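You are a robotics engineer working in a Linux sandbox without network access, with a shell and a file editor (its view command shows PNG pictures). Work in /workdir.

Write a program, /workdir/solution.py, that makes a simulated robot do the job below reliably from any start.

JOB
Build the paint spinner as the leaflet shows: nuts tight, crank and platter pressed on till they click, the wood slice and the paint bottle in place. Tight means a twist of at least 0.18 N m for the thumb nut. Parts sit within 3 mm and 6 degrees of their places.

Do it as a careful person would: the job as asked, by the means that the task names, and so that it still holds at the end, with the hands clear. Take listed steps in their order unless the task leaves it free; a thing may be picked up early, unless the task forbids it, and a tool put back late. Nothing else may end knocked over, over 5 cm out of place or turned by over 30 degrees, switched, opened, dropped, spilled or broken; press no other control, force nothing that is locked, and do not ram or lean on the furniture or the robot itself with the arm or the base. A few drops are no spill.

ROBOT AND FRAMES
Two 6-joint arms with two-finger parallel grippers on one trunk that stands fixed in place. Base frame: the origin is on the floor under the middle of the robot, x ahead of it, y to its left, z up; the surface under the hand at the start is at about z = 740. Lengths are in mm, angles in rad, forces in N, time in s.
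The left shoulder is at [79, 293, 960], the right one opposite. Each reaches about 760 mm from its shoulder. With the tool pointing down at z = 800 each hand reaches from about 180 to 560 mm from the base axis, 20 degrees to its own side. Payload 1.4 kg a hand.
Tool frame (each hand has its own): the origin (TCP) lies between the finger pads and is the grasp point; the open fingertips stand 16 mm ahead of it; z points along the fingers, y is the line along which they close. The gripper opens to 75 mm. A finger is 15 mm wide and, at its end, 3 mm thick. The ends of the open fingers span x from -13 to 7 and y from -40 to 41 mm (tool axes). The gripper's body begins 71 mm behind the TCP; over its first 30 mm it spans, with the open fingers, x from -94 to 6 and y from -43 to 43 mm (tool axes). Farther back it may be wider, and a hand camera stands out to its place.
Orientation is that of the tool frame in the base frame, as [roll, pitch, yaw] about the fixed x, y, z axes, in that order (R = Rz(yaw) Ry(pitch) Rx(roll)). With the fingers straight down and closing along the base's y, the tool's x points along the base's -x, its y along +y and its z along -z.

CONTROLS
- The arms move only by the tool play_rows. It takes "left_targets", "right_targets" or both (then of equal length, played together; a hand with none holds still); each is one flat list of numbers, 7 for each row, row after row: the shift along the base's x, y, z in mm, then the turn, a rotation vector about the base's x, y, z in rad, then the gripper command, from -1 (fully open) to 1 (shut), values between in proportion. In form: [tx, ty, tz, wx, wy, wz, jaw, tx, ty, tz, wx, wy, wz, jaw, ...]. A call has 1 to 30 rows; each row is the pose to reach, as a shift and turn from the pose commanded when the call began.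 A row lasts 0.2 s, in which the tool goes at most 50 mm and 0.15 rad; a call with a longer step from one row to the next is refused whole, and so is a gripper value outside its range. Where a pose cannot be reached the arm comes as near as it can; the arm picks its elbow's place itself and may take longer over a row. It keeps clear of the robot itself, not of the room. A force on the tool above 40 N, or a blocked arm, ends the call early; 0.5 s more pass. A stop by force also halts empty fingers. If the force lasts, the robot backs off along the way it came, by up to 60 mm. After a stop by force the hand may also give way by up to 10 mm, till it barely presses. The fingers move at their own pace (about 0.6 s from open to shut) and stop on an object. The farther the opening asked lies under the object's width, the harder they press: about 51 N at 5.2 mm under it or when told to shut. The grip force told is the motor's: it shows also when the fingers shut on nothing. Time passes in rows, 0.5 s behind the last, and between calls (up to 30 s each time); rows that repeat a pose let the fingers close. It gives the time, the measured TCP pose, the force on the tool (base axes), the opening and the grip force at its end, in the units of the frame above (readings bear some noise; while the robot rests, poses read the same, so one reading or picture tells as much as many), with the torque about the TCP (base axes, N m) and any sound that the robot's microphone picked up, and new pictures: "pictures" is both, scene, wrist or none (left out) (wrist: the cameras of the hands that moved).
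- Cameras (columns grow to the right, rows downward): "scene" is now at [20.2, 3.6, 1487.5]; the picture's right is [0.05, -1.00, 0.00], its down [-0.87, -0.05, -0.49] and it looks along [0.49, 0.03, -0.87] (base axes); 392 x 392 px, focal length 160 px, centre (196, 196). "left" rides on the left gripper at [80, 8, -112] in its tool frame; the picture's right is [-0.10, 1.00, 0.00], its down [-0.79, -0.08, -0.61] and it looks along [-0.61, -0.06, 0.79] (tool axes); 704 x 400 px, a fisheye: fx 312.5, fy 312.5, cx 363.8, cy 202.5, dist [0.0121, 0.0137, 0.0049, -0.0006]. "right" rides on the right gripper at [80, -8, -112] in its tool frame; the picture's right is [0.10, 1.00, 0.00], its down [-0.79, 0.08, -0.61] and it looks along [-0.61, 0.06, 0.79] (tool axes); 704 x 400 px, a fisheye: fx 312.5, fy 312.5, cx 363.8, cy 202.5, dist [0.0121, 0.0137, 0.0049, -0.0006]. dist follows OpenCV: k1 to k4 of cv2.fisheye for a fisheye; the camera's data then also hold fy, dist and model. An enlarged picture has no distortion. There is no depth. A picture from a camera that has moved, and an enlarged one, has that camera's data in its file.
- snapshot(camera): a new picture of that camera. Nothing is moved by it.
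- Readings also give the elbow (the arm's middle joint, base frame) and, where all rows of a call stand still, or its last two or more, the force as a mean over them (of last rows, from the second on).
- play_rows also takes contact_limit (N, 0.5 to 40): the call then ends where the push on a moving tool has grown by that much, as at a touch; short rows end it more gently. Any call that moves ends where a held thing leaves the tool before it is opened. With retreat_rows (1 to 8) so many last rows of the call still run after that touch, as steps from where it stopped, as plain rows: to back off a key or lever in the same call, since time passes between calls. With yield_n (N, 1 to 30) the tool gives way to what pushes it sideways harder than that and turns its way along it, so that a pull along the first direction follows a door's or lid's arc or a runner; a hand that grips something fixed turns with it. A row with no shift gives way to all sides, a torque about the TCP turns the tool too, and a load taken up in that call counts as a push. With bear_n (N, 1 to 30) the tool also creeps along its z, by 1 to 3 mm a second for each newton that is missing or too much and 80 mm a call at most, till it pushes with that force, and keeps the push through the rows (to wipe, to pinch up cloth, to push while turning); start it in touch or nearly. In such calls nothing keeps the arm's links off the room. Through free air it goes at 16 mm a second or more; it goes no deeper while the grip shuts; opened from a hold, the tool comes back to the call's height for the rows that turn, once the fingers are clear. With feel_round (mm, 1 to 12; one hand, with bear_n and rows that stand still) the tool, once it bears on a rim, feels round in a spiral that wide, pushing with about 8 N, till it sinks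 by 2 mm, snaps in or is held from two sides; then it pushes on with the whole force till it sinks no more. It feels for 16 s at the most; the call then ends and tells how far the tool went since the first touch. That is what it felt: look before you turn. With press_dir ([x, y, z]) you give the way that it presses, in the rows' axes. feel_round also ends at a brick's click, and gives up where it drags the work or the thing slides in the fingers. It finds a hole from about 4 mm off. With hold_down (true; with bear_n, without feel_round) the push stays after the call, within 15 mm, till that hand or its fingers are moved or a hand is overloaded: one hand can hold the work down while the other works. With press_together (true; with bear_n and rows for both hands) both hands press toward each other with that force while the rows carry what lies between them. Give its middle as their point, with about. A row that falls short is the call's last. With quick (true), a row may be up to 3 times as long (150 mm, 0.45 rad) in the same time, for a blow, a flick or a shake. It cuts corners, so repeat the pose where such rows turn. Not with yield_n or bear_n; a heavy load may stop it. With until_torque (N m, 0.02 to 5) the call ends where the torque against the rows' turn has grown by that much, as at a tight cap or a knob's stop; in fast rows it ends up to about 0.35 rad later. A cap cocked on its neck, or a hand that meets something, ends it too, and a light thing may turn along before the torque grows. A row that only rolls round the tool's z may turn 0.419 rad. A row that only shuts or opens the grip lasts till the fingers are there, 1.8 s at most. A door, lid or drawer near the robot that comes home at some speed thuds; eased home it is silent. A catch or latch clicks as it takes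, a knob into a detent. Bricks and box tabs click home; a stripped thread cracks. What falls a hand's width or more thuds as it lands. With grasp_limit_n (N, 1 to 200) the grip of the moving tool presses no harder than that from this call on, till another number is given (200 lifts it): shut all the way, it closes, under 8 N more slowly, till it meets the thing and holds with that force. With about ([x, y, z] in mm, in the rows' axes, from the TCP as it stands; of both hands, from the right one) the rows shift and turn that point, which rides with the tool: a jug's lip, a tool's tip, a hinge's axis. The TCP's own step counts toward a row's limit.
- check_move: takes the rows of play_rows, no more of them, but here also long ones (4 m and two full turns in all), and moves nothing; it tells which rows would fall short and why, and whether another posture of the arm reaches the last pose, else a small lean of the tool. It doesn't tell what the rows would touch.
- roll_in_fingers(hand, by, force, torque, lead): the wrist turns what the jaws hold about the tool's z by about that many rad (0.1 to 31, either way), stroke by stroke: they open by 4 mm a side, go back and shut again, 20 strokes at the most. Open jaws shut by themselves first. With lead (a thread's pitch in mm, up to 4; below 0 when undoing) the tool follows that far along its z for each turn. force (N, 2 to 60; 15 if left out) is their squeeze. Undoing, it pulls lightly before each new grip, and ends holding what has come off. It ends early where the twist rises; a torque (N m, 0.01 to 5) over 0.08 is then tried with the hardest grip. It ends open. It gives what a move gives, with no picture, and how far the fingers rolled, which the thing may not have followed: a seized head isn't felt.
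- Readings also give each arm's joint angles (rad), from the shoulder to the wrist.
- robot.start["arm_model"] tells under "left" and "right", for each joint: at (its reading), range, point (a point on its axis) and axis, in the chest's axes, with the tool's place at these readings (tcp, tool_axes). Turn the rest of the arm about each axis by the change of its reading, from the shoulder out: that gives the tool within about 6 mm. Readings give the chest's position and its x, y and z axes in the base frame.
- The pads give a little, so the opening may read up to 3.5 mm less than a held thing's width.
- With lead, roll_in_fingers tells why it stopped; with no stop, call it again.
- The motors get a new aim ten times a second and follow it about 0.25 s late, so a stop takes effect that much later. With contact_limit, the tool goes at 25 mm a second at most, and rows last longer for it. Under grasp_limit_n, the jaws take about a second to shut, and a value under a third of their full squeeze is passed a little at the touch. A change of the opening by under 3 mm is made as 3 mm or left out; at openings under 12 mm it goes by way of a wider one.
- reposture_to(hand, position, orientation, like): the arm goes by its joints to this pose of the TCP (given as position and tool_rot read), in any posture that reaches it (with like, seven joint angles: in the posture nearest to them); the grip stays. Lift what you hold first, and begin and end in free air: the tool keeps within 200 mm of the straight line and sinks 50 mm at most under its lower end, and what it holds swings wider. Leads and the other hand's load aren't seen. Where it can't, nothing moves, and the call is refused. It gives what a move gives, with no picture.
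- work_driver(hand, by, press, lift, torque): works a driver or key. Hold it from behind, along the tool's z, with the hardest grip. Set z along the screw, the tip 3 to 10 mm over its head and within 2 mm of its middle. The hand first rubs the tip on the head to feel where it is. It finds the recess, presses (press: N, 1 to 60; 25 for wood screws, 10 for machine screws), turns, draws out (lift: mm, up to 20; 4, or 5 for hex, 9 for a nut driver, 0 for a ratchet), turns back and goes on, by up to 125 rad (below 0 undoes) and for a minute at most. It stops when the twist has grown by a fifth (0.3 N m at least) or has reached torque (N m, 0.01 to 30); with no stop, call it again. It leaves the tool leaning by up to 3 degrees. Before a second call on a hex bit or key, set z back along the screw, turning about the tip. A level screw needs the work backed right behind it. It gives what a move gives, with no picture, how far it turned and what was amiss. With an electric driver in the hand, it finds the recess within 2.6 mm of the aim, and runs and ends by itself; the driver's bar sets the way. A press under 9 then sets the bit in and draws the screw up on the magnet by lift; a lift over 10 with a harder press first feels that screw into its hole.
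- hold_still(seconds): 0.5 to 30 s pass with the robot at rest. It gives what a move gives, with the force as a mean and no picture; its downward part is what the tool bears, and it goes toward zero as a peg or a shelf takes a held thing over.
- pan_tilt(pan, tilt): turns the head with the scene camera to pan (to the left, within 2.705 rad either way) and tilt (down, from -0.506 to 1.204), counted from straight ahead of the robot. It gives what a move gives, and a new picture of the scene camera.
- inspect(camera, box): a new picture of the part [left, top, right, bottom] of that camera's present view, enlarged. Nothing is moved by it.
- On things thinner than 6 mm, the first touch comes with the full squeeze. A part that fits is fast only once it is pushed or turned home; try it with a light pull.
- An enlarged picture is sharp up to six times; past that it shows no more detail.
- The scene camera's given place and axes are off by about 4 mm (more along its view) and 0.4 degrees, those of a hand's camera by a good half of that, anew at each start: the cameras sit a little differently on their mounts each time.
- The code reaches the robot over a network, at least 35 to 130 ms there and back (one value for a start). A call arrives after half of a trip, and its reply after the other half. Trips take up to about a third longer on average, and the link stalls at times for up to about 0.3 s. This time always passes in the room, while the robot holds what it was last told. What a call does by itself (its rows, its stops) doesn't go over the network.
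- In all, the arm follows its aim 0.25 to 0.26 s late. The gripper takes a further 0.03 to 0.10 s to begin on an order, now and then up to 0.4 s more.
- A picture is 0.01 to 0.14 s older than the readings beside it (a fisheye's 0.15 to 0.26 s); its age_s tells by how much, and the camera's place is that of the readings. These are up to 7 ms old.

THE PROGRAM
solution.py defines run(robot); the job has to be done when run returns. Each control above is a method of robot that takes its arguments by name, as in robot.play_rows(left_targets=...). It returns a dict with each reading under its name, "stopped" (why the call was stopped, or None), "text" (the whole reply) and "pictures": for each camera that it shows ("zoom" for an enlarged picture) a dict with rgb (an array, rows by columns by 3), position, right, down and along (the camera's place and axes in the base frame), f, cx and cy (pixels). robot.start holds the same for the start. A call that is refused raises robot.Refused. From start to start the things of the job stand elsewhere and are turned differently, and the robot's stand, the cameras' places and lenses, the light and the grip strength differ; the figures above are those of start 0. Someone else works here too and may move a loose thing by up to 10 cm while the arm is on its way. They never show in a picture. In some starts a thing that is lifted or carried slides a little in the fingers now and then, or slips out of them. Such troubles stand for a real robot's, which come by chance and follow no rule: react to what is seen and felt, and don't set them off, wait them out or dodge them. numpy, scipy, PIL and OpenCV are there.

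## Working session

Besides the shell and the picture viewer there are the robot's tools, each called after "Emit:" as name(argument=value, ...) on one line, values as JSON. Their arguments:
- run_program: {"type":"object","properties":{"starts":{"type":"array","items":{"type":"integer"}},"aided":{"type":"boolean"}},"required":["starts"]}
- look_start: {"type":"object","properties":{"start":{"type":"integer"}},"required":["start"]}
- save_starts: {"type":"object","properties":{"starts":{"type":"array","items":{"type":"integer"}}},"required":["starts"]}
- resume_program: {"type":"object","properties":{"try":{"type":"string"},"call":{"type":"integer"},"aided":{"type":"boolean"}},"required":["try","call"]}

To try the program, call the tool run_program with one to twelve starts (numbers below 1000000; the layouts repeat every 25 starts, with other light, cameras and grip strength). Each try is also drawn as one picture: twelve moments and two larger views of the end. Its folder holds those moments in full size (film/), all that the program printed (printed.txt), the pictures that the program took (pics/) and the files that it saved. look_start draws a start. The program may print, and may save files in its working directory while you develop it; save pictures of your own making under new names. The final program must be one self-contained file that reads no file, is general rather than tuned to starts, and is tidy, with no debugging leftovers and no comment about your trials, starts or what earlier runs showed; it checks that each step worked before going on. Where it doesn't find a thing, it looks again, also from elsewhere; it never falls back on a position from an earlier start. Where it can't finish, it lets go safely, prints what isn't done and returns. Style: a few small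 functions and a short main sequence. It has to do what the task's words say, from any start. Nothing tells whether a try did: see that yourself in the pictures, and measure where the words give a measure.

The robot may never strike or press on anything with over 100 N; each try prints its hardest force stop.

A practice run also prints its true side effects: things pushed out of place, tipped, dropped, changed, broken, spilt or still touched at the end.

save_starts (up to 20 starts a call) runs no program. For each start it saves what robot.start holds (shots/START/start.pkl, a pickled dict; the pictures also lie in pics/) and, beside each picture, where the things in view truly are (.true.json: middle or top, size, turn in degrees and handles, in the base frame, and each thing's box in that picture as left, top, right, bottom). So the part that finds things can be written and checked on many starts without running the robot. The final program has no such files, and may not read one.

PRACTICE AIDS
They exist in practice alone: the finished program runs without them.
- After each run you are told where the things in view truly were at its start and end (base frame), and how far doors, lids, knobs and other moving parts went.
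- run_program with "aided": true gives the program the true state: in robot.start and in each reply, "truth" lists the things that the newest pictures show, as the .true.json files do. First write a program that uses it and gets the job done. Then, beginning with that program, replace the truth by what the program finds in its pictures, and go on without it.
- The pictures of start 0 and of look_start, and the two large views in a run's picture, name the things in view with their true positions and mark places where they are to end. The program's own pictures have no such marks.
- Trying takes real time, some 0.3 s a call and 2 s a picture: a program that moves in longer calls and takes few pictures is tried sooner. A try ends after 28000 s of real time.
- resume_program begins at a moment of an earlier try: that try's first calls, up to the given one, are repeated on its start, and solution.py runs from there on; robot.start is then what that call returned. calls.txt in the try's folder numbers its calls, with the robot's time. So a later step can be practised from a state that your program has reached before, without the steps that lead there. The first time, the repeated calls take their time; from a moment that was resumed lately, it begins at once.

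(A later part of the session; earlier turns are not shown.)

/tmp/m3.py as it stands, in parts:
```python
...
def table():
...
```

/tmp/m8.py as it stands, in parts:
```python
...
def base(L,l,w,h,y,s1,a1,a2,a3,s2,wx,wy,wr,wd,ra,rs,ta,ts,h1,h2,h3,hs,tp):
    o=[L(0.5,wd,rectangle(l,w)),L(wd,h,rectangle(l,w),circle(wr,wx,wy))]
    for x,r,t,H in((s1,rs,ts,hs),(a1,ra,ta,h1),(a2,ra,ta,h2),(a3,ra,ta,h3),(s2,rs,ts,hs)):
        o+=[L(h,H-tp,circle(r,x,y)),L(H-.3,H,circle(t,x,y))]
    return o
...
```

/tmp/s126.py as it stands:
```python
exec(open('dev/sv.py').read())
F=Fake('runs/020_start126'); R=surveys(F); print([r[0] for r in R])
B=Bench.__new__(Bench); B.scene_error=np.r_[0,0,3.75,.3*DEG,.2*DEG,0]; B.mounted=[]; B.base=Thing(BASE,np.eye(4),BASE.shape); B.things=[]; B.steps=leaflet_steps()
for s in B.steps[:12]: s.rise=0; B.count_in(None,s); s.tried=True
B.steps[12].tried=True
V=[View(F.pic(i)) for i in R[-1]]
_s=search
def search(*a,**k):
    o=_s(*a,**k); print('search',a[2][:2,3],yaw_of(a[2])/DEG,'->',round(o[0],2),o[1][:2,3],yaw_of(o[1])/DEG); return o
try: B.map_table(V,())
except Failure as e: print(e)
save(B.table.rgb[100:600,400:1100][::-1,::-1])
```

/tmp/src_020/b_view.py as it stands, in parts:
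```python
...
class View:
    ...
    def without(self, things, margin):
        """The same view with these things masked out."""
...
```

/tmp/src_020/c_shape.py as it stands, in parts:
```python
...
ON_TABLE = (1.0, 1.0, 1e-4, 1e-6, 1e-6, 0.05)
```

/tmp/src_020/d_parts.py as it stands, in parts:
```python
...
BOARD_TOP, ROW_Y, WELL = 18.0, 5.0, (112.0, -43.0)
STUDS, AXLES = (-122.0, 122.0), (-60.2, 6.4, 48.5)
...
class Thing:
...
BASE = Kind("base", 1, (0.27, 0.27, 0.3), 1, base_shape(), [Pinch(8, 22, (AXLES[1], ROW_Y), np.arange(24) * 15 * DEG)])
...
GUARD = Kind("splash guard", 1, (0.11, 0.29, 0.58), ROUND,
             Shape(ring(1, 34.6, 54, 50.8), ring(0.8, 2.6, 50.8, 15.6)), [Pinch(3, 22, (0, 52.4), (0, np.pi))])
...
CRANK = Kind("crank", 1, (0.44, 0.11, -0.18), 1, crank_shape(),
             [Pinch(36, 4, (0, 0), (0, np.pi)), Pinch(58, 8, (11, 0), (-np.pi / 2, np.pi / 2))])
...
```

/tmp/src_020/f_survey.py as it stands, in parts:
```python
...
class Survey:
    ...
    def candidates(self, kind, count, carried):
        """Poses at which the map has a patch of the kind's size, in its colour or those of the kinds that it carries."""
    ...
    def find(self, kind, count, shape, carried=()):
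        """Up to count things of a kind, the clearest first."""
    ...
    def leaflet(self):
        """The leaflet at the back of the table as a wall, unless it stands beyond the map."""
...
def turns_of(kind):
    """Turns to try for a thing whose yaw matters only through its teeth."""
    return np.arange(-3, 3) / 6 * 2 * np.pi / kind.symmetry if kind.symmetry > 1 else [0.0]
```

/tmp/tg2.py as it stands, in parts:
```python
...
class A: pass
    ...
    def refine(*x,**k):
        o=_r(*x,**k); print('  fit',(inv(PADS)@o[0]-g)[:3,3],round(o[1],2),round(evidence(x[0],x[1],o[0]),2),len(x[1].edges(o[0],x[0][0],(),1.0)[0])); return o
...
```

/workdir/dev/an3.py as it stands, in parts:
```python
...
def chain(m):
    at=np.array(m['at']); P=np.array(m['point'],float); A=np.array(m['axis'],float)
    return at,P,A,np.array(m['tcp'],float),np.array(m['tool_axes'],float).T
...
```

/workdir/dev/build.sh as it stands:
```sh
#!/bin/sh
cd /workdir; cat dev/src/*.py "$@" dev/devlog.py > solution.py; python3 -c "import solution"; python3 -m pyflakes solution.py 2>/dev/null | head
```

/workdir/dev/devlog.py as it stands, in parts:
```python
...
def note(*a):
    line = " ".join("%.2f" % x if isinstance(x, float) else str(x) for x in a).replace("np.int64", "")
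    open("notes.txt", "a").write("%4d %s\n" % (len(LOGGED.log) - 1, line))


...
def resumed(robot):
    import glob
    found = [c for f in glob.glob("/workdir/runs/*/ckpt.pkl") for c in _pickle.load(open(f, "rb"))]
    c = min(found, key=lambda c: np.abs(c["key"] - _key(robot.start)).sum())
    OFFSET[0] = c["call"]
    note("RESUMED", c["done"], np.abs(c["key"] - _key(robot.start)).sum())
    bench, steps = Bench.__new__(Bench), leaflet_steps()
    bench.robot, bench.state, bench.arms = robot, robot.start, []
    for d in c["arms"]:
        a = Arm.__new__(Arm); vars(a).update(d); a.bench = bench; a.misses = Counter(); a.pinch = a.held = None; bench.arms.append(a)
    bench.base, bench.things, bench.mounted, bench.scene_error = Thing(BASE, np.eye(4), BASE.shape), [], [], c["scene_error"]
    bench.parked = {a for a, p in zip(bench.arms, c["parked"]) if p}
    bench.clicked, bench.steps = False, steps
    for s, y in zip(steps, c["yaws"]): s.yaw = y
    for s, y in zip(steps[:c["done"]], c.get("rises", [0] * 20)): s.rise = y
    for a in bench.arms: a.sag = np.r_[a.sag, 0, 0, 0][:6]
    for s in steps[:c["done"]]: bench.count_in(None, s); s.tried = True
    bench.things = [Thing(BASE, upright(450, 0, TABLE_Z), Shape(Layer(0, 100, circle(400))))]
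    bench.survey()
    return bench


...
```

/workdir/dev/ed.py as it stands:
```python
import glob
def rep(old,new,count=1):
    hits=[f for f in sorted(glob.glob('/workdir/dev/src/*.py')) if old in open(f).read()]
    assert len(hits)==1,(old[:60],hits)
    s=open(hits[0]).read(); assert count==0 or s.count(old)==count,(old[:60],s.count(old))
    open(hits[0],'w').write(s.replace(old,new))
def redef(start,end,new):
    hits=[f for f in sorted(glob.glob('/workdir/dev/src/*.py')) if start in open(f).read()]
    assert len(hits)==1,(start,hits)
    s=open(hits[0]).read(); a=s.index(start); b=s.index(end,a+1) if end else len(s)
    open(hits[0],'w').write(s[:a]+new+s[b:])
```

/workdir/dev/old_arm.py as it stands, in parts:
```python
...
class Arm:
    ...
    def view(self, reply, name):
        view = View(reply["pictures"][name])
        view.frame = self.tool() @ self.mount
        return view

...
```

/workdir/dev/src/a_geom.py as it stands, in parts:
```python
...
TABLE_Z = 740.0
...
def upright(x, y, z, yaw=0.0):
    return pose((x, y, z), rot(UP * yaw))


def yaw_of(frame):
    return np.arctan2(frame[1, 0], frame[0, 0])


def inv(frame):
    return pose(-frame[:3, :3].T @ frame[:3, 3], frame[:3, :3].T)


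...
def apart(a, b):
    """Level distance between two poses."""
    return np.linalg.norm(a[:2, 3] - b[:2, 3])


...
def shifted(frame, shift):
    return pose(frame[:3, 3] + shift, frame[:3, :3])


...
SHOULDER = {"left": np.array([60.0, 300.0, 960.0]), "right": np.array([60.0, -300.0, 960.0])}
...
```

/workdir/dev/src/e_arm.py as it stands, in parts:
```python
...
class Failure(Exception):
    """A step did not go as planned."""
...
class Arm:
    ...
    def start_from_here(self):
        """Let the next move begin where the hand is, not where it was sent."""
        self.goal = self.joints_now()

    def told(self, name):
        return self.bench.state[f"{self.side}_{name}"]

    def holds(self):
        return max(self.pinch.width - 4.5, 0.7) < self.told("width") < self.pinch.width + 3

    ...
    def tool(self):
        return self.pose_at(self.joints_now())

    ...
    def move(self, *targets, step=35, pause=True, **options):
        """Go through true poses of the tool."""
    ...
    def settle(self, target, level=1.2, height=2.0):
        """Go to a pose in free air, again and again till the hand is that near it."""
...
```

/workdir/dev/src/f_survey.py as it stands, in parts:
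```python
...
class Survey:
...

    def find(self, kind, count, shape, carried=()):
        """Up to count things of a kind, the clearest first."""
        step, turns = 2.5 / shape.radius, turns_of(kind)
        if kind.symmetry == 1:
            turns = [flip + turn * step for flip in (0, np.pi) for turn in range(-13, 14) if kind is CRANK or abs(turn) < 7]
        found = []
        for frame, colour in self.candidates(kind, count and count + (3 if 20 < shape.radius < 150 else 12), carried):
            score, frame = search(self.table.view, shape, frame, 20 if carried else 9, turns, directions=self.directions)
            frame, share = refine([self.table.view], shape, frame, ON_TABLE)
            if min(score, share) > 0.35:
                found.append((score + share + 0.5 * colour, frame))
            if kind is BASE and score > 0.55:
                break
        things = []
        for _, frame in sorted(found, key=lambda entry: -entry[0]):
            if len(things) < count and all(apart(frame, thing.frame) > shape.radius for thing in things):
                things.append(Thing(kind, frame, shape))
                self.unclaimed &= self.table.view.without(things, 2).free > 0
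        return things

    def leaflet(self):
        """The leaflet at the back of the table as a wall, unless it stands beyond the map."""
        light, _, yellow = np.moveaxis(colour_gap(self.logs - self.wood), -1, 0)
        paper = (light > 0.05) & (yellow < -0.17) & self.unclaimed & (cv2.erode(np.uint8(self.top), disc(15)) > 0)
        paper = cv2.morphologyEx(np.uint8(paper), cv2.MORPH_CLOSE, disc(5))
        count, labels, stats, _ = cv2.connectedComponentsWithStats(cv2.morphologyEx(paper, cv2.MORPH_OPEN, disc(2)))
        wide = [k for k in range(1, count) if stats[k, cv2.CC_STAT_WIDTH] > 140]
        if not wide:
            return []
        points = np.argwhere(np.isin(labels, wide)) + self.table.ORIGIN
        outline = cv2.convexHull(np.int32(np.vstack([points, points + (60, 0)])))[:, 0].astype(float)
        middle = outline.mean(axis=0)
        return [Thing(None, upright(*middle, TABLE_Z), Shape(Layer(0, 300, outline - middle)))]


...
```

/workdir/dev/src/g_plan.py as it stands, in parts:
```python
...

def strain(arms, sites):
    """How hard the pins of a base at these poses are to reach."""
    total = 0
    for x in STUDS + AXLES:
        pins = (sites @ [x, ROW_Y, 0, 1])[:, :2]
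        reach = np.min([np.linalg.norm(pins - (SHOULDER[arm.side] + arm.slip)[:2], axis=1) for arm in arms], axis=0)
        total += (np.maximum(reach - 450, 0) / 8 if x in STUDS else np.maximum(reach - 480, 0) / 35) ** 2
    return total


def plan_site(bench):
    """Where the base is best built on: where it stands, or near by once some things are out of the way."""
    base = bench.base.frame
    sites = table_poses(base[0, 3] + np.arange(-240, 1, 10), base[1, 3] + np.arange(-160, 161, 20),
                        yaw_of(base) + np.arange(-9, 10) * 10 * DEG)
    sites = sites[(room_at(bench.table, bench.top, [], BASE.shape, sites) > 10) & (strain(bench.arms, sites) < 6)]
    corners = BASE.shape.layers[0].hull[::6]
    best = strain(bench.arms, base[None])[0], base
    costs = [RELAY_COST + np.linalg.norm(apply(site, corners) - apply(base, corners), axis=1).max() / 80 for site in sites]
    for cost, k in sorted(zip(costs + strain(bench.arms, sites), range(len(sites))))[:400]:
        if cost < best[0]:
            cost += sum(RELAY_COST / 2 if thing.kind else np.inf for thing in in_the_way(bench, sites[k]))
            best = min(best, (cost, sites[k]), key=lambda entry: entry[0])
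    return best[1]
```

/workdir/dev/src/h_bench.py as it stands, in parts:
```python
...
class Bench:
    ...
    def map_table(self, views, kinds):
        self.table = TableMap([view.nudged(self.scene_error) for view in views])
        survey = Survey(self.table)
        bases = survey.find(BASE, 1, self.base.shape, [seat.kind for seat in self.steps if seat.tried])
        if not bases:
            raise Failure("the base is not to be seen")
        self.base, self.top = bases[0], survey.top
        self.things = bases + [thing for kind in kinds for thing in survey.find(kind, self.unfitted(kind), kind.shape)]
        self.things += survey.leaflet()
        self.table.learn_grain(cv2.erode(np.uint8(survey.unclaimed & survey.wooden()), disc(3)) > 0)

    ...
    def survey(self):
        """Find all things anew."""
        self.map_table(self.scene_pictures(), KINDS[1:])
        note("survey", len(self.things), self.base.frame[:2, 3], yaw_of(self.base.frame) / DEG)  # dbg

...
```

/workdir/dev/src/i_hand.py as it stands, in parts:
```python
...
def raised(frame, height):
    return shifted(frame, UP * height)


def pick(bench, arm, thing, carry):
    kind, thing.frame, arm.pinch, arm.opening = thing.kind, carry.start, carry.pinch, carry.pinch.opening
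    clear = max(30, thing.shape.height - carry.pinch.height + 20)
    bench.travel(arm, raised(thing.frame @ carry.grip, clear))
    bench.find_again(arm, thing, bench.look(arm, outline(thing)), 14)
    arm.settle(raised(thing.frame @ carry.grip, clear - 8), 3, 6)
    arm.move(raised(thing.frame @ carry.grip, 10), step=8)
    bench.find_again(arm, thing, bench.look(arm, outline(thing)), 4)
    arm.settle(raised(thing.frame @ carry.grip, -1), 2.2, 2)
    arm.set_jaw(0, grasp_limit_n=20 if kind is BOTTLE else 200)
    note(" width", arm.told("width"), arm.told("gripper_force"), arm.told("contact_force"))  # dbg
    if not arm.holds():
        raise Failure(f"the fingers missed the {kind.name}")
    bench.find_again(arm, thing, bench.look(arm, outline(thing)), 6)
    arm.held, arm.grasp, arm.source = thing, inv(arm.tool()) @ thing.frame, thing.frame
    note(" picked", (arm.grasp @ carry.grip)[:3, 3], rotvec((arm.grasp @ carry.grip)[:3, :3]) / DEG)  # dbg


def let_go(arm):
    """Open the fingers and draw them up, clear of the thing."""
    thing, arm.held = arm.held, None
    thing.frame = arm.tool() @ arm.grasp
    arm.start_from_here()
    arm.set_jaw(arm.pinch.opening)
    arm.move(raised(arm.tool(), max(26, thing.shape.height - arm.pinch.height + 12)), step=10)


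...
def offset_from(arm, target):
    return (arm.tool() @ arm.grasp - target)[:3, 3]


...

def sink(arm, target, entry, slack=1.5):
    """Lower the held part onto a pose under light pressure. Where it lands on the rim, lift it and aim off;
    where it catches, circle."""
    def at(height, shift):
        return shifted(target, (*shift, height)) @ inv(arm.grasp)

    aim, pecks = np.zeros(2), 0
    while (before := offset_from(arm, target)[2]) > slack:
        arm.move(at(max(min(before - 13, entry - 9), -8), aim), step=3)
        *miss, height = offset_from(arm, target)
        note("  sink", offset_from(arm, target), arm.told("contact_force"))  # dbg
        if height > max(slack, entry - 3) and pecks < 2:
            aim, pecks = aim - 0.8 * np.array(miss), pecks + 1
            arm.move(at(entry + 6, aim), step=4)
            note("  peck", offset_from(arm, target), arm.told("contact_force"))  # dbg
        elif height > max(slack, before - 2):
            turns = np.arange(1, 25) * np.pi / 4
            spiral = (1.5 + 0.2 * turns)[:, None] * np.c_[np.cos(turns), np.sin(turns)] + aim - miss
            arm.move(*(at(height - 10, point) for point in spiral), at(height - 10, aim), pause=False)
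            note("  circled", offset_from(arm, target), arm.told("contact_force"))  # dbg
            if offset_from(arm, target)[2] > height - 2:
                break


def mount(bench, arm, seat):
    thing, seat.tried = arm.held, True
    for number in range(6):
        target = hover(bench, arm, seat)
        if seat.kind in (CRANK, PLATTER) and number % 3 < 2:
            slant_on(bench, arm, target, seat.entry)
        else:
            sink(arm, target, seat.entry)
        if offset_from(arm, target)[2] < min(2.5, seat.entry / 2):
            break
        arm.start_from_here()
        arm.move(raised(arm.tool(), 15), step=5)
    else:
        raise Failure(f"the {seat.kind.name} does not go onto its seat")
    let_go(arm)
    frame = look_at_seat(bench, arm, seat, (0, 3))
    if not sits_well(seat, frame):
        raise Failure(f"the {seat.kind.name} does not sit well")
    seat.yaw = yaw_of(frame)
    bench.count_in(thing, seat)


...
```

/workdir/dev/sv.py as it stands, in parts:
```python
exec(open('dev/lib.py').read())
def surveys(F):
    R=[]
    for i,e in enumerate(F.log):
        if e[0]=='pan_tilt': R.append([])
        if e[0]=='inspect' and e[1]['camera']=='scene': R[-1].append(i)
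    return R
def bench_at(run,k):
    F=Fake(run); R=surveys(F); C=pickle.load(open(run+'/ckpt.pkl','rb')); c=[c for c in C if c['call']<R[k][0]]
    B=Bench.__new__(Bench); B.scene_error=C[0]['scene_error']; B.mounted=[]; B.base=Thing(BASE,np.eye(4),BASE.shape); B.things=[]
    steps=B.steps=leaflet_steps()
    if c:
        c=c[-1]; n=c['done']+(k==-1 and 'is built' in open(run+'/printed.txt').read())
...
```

View /tmp/o.png

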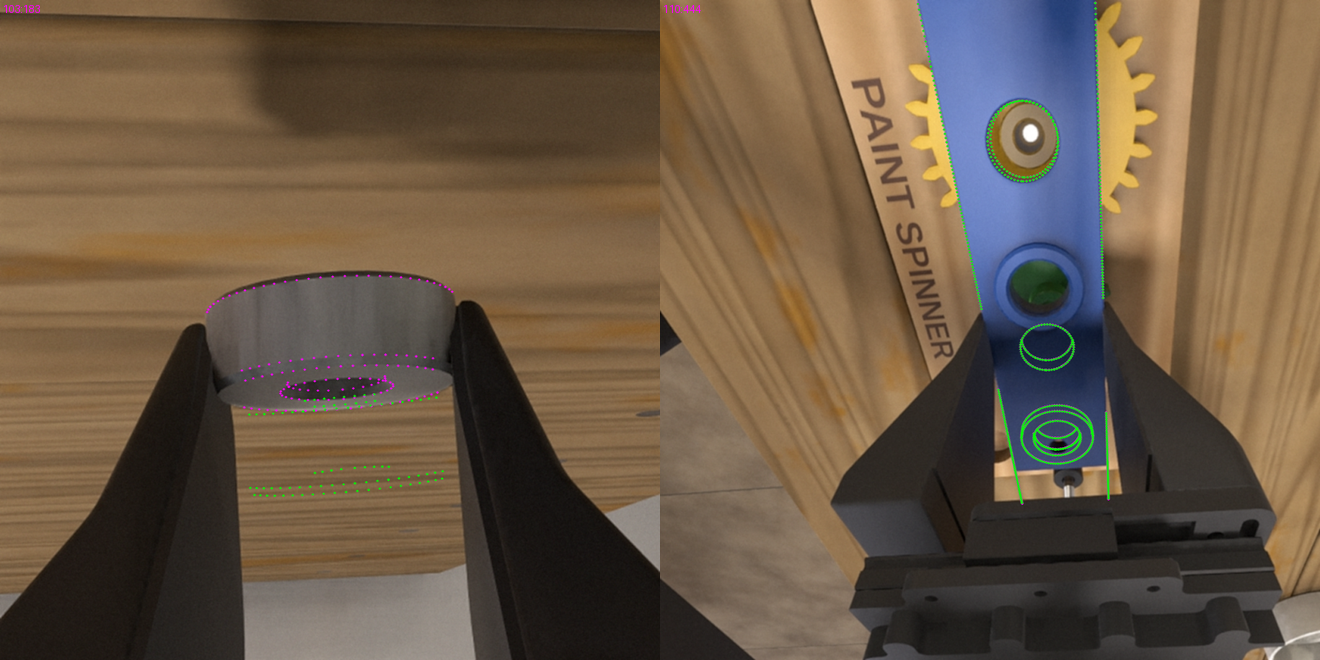

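```bash
cd /workdir; sed -i 's/R=surveys(F); print.*/R=[r for r in surveys(F) if len(r)>=10]/' /tmp/s126.py; python3 /tmp/s126.py
```

```text
search [461.79  49.19] 105.0 -> 0.16 [452.79  44.19] -80.537382267901
search [801.2  -80.67] 89.99999999999999 -> 0.15 [781.2  -70.67] 91.84579408930033
search [759.88  93.46] 94.99999999999999 -> 0.14 [757.88  79.46] -86.84579408930036
search [883.84 190.86] 0.0 -> 0.1 [865.84 210.86] -176.30841182139937
search [ 473.6  -107.23] 89.99999999999999 -> 0.13 [ 453.6  -125.23] 95.53738226790098
search [435.23 211.51] 94.99999999999999 -> 0.2 [439.23 191.51] -90.53738226790101
search [ 795.3  -245.95] 84.99999999999999 -> 0.12 [ 779.3  -257.95] -91.30841182139936
search [724.47 246.93] 105.0 -> 0.1 [726.47 265.93] 101.30841182139933
search [ 659.54 -148.55] 0.0 -> 0.03 [ 671.54 -130.55] -178.1542059106997
search [612.31   1.97] 9.999999999999998 -> 0.01 [632.31   0.97] -164.46261773209903
search [334.89 503.7 ] 165.0 -> -0.02 [318.89 520.7 ] -18.69158817860068
search [308.32  87.56] 19.999999999999996 -> -0.0 [317.32  72.56] -161.84579408930034
search [ 340.79 -201.68] 84.99999999999999 -> 0.11 [ 360.79 -184.68] -94.07710295534984
the base is not to be seen
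```

View /tmp/o.png

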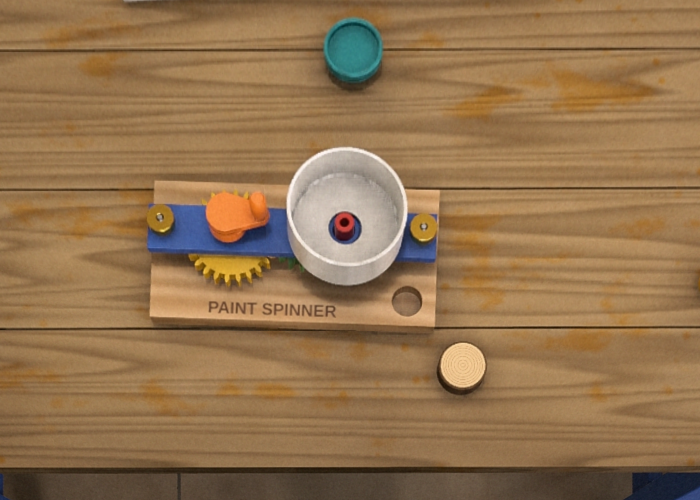

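```bash
cd /workdir; python3 - <<'E'
exec(open('dev/ed.py').read())
redef('    def find(self, kind, count, shape','    def leaflet(self)','''    def find(self, kind, count, shape, carried=(), last=()):
        """Up to count things of a kind, the clearest first. Their last poses, where given, are tried first."""
        step, turns = 2.5 / shape.radius, turns_of(kind)
        if kind.symmetry == 1:
            span = 22 if carried else 13 if kind is CRANK else 6
            turns = [flip + turn * step for flip in (0, np.pi) for turn in range(-span, span + 1)]
        found = []
        patches = self.candidates(kind, count and count + (3 if 20 < shape.radius < 150 else 12), carried)
        for frame, colour in itertools.chain([(frame, None) for frame in last], patches):
            scope = (8, np.arange(-2, 3) * step) if colour is None else (32 if carried else 9, turns)
            score, frame = search(self.table.view, shape, frame, *scope, directions=self.directions)
            frame, share = refine([self.table.view], shape, frame, ON_TABLE)
            if min(score, share) > 0.35:
                found.append((score + share + 0.5 * (colour or 0), frame))
            if kind is BASE and score > 0.45:
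                break
        things = []
        for _, frame in sorted(found, key=lambda entry: -entry[0]):
            if len(things) < count and all(apart(frame, thing.frame) > shape.radius for thing in things):
                things.append(Thing(kind, frame, shape))
                self.unclaimed &= self.table.view.without(things, 2).free > 0
        return things

''')
rep('''        bases = survey.find(BASE, 1, self.base.shape, [seat.kind for seat in self.steps if seat.tried])
''','''        carried = [seat.kind for seat in self.steps if seat.tried]
        last = [upright(*self.base.frame[:2, 3], TABLE_Z, yaw_of(self.base.frame))] if carried else []
        bases = survey.find(BASE, 1, self.base.shape, carried, last)
''')
E
sed -i 's/^try: B.map_table(V,())/for fr in (upright(436,41,740,-90*DEG),upright(500,141,740,-70*DEG)):\n  B.base.frame=fr; t=time.time(); B.map_table(V,()); print(time.time()-t,B.base.frame[:2,3])\ntry: pass/' /tmp/s126.py; python3 /tmp/s126.py
```

```text
search [436.  41.] -89.99999999999999 -> 0.49 [436.  44.] -91.84579408930033
3.159820795059204 [435.97  44.02]
search [500. 141.] -70.0 -> 0.09 [500. 145.] -69.07710295534983
search [461.79  49.19] 105.0 -> 0.48 [435.79  44.19] -91.612146803703
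38.20862317085266 [435.82  44.11]
```

```bash
cd /workdir; python3 - <<'E'
exec(open('dev/ed.py').read())
redef('def sink(arm, target, entry','def mount(bench','''def rub_round(arm, target, height, aim, centre):
    """Move the held part in a spiral while it is pushed down toward a height over the target."""
    turns = np.arange(1, 25) * np.pi / 4
    spiral = (1.5 + 0.2 * turns)[:, None] * np.c_[np.cos(turns), np.sin(turns)] + centre
    arm.move(*(shifted(target, (*point, height)) @ inv(arm.grasp) for point in (*spiral, aim)), pause=False)
    note("  circled", offset_from(arm, target), arm.told("contact_force"))  # dbg


def sink(arm, target, entry, slack=1.5):
    """Lower the held part onto a pose under light pressure. Where it lands on the rim, lift it and aim off;
    where it catches, rub it round."""
    def at(height):
        return shifted(target, (*aim, height)) @ inv(arm.grasp)

    aim, pecks = np.zeros(2), 0
    while (before := offset_from(arm, target)[2]) > slack:
        arm.move(at(max(min(before - 13, entry - 9), -8)), step=3)
        *miss, height = offset_from(arm, target)
        note("  sink", offset_from(arm, target), arm.told("contact_force"))  # dbg
        if height > max(slack, entry - 3) and pecks < 2:
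            aim, pecks = aim - 0.8 * np.array(miss), pecks + 1
            arm.move(at(entry + 6), step=4)
            note("  peck", offset_from(arm, target), arm.told("contact_force"))  # dbg
        elif height > max(slack, before - 2):
            rub_round(arm, target, height - 10, aim, aim - miss)
            if offset_from(arm, target)[2] > height - 2:
                break


''')
rep('''            sink(arm, target, seat.entry)
''','''            sink(arm, target, seat.entry)
        if seat.kind is GUARD:    # held by its wall, it can tip so far that the hand does not feel it rest on the collar
            rub_round(arm, target, -6, (0, 0), -offset_from(arm, target)[:2])
''')
rep('''    arm.settle(raised(thing.frame @ carry.grip, -1), 2.2, 2)
''','''    arm.settle(raised(thing.frame @ carry.grip, -1), 2.2, 2)
    if np.linalg.norm((arm.tool() - thing.frame @ carry.grip)[:3, 3]) > 5.5:
        raise Failure(f"the fingers do not get round the {kind.name}")
''')
rep('''        arm.start_from_here()
        if arm.held and arm.holds():''','''        arm.start_from_here()
        arm.sag = arm.sag.clip(-0.004, 0.004)
        if arm.held and arm.holds():''')
redef('def strain(arms, sites):','def plan_site','''def strain(arms, sites):
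    """How hard the pins of a base at these poses are to reach."""
    total = 0
    for x in STUDS + AXLES:
        pins = (sites @ [x, ROW_Y, 0, 1])[:, :2]
        reach = np.min([np.linalg.norm(pins - (SHOULDER[arm.side] + arm.slip)[:2], axis=1) for arm in arms], axis=0)
        total += (np.maximum(reach - 430, 0) / 12 if x in STUDS else np.maximum(reach - 450, 0) / 22) ** 2
    return total


''')
s=open('dev/devlog.py').read()
s=s.replace("    for a in bench.arms: a.sag = np.r_[a.sag, 0, 0, 0][:6]\n","    for a in bench.arms: a.sag = a.sag * (np.abs(a.sag).max() < 0.009)\n")
open('dev/devlog.py','w').write(s)
E
export OMP_NUM_THREADS=1; (python3 dev/t_plan.py $(seq 0 12) > /tmp/p0.txt 2>&1 & python3 dev/t_plan.py $(seq 13 24) > /tmp/p1.txt 2>&1; wait); cat /tmp/p0.txt /tmp/p1.txt
```

```text
0 slips 0,0: base:l20 [17s]
1 slips 0,0: aside-cov:r0 base:l20 [9s]
2 slips 0,0: aside-cov:l0 base:l20 [14s]
3 slips 0,0: aside-cov:r0 base:r47 [11s]
4 slips 0,0: aside-cov:l0 base:r30 [12s]
5 slips 0,0: aside-cov:l0 base:l20 [15s]
6 slips 0,0: aside-cov:r0 base:l20 [19s]
7 slips 0,0: aside-cov:r0 base:l20 [13s]
8 slips 0,0: aside-was:l0 aside-cov:l0 base:l30 was:l53(19)>l0 [27s]
9 slips 0,0: base:r10 [10s]
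10 slips 0,0: aside-sle:l0 base:r20 [19s]
11 slips 0,0: aside-cov:l0 base:l20 [14s]
12 slips 0,0: aside-cov:l0 base:r30 [8s]
13 slips 0,0: base:l10 [17s]
14 slips 0,0: aside-cov:l0 base:l10 [22s]
15 slips 0,0: aside-cov:r20(16) base:l20 [12s]
16 slips 0,0: aside-cov:l0 base:r20 [13s]
17 slips 0,0: aside-was:l20 aside-gea:r30 aside-cov:l20 base:r37 sli:r55(15)>r0 [12s]
18 slips 0,0: aside-cov:l0 base:r10 [9s]
19 slips 0,0: base:l10 [14s]
20 slips 0,0: aside-cov:r0 base:l10 [19s]
21 slips 0,0: base:r20 [9s]
22 slips 0,0: aside-cov:l30 base:r20 [20s]
23 slips 0,0: aside-cov:l0 base:l20 [17s]
24 slips 0,0: aside-cov:r0 base:r20 [20s]
```

View /tmp/o0.png

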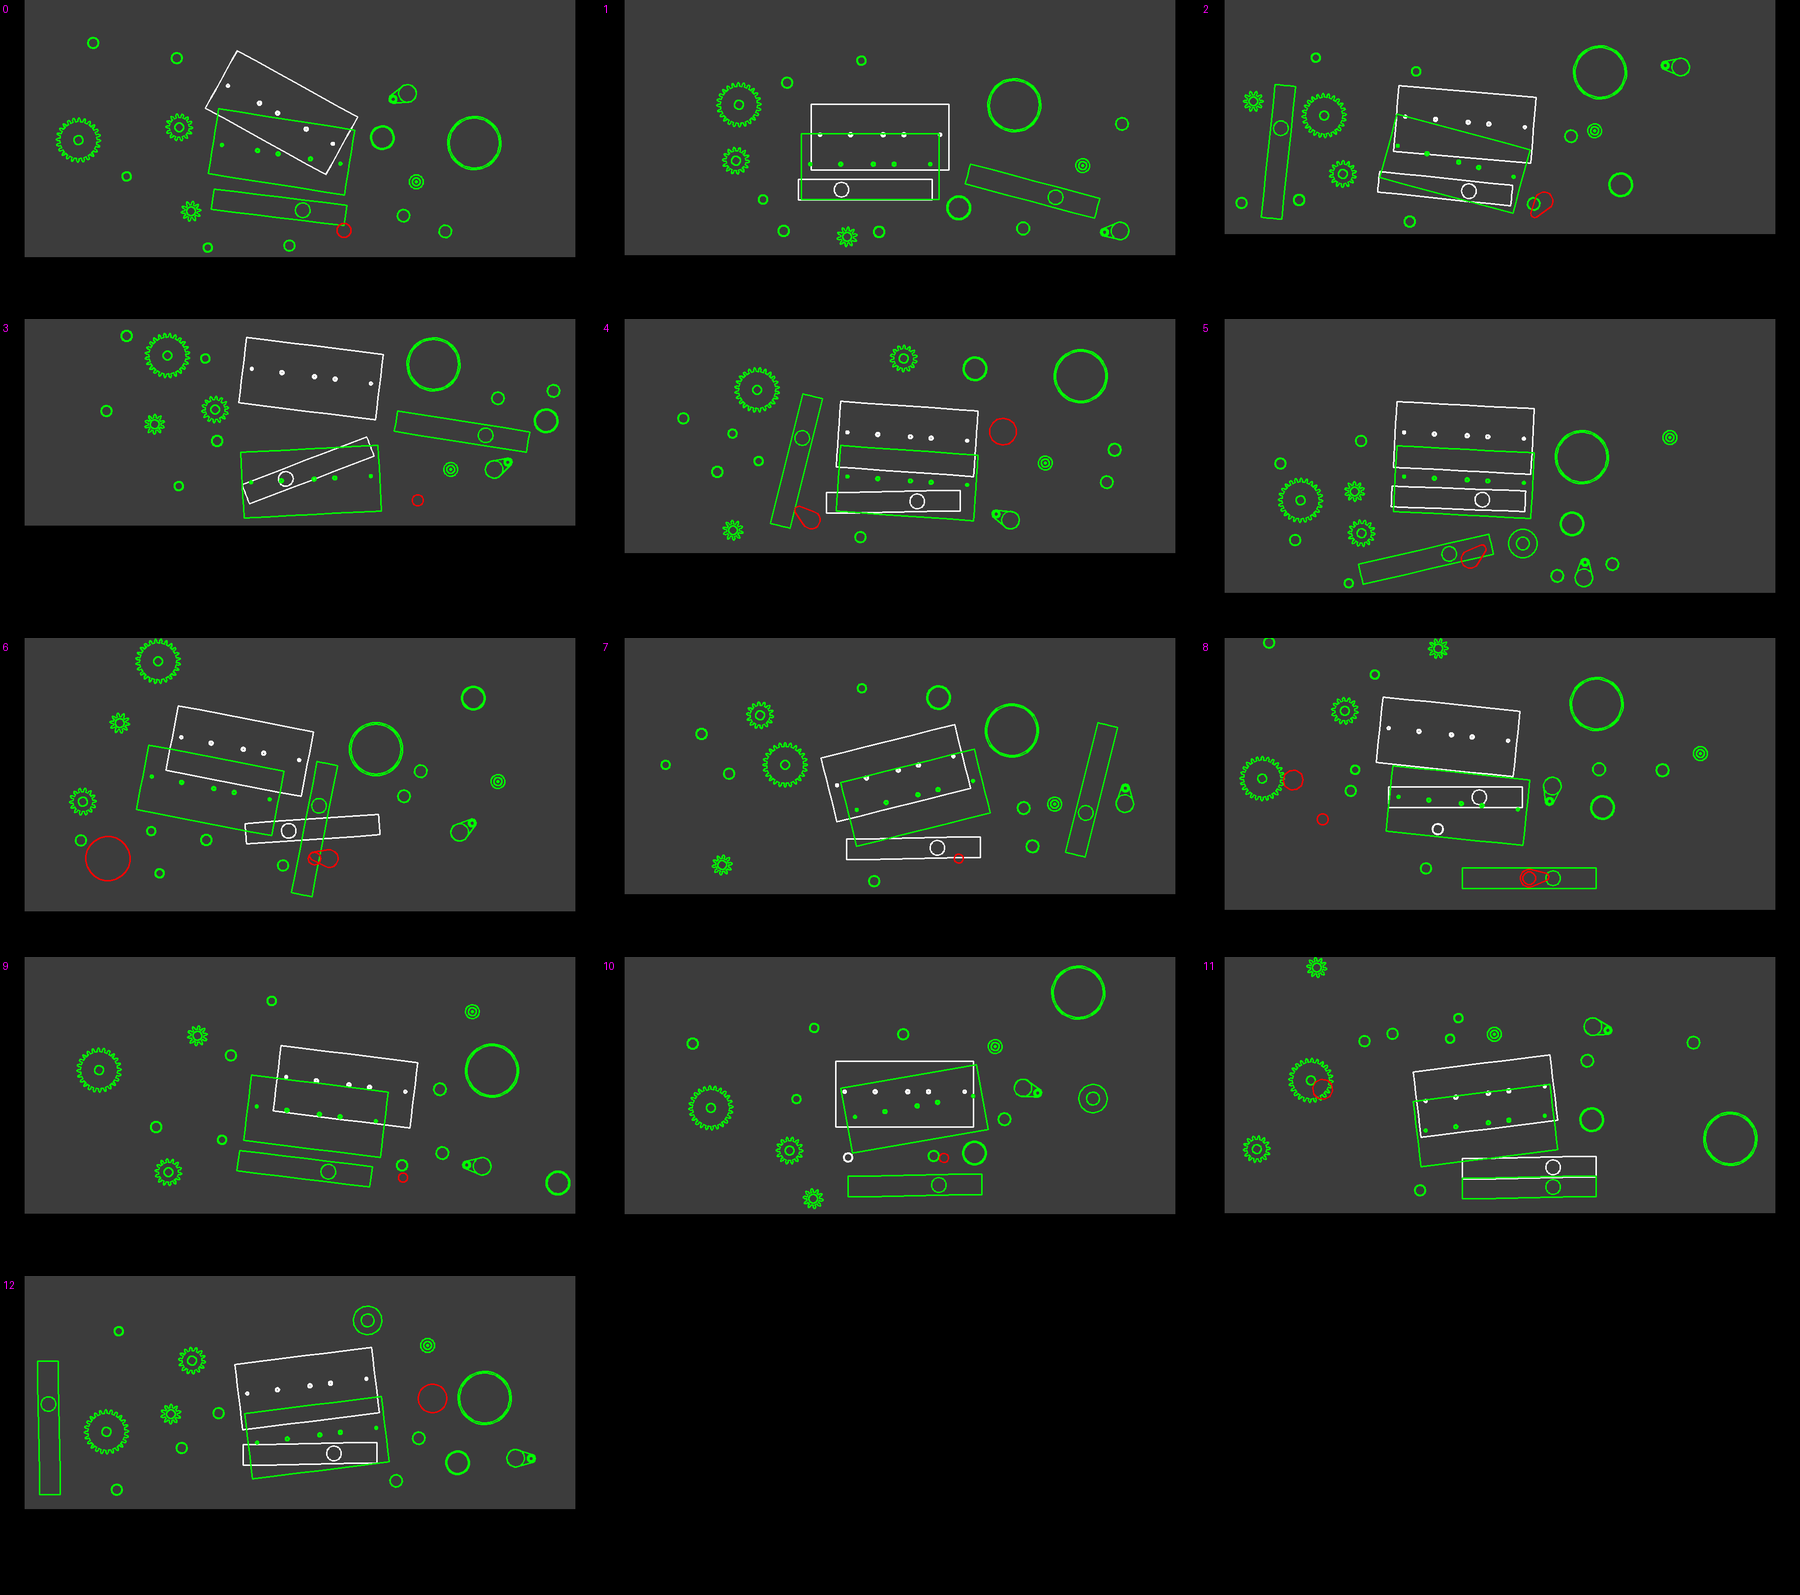

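```bash
cd /workdir; export OMP_NUM_THREADS=1; (SLIP=r timeout 560 python3 dev/t_plan.py $(seq 25 49) > /tmp/p0.txt 2>&1 & SLIP=r timeout 560 python3 dev/t_plan.py $(seq 50 74) > /tmp/p1.txt 2>&1; wait); cat /tmp/p0.txt /tmp/p1.txt | sed 's/aside-//g' | cut -c1-200
```

```text
25 slips 2,-3: base:l20 [10s]
26 slips -28,-42: cov:r10 base:l20 nut:l55(20)>r0 [16s]
27 slips 13,7: cov:l0 base:l20 [16s]
28 slips -19,-1: cov:l20(21) base:r47 [14s]
29 slips -8,-2: cov:r0 base:r30 [23s]
30 slips 17,7: cov:l0 base:l20 [23s]
31 slips -8,0: cov:l0 base:l20 [19s]
32 slips 9,7: was:r0 base:l20 [14s]
33 slips 2,-10: cov:l0 base:l30 [33s]
34 slips -4,-19: base:r20 bot:l37(14)>r30 [32s]
35 slips -18,7: bot:r0 base:r20 [14s]
36 slips -17,-7: cov:l0 base:l20 [9s]
37 slips 9,-9: cov:l10 base:r30 bot:l30(14)>r30 [17s]
38 slips 16,-1: base:l10 [16s]
39 slips -3,1: cov:r10 base:l10 [25s]
40 slips -18,-17: cov:r20 base:l20 [25s]
41 slips -19,0: cov:l0 base:r20 sle:l53(16)>r0 [17s]
42 slips 1,-17: cov:r20 gea:r30 gea:r0 base:r37 [47s]
43 slips 0,6: base:r10 [12s]
44 slips 16,-2: base:l10 [13s]
45 slips -9,-11: cov:r0 base:l10 [21s]
46 slips -10,13: base:r20 [9s]
47 slips -12,-2: cov:r12 base:r20 [22s]
48 slips -7,15: cov:l0 base:l20 [20s]
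49 slips 4,15: cov:r0 base:r20 [14s]
50 slips 3,-9: base:l20 [21s]
51 slips -10,-11: cov:l0 base:l20 [28s]
52 slips -14,0: cov:l0 base:l20 [27s]
53 slips -2,-13: cov:r10 bot:r47 base:r47 [23s]
54 slips -16,-6: cov:r0 base:r30 [15s]
55 slips 8,-42: cov:l0 base:l20 [12s]
56 slips -14,1: cov:l0 base:l20 cra:l55(17)>l0 [20s]
57 slips 1,3: cov:l0 base:l20 bot:r47(14) [15s]
58 slips -10,-2: cov:l0 base:l30 [31s]
59 slips -16,18: cov:r0 base:r10 [21s]
60 slips -17,-8: base:r20 [15s]
61 slips -10,-17: cov:l0 base:l20 [23s]
62 slips -16,-22: cov:r0 base:r30 [18s]
63 slips 6,27: [10s]
64 slips -10,-5: cov:l0 base:l10 [29s]
65 slips -17,-0: cov:r20 nut:l0 base:l20 [31s]
66 slips 4,-10: cov:l0 base:r20 [15s]
67 slips -10,-3: cov:l20(15) pla:r0 gea:r10 nut:r0 was:r20 sle:r10 sle:r20 base:r37 [38s]
68 slips 21,8: base:r10 bot:l37(14)>r30 [23s]
69 slips 6,1: base:l10 [23s]
70 slips -4,-16: cov:l0 base:l10 [21s]
71 slips -2,4: base:r20 [11s]
72 slips -16,-3: cov:r0 base:r20 [22s]
73 slips -17,7: cov:l0 base:l20 [22s]
74 slips 0,-0: cov:r0 base:r20 [7s]
```

```bash
cd /workdir; grep -n "STEEP\|clears_trunk\|drawn_in" dev/src/*.py; dev/build.sh; cp -r dev/src /tmp/src_023
```

```text
(no output)
```

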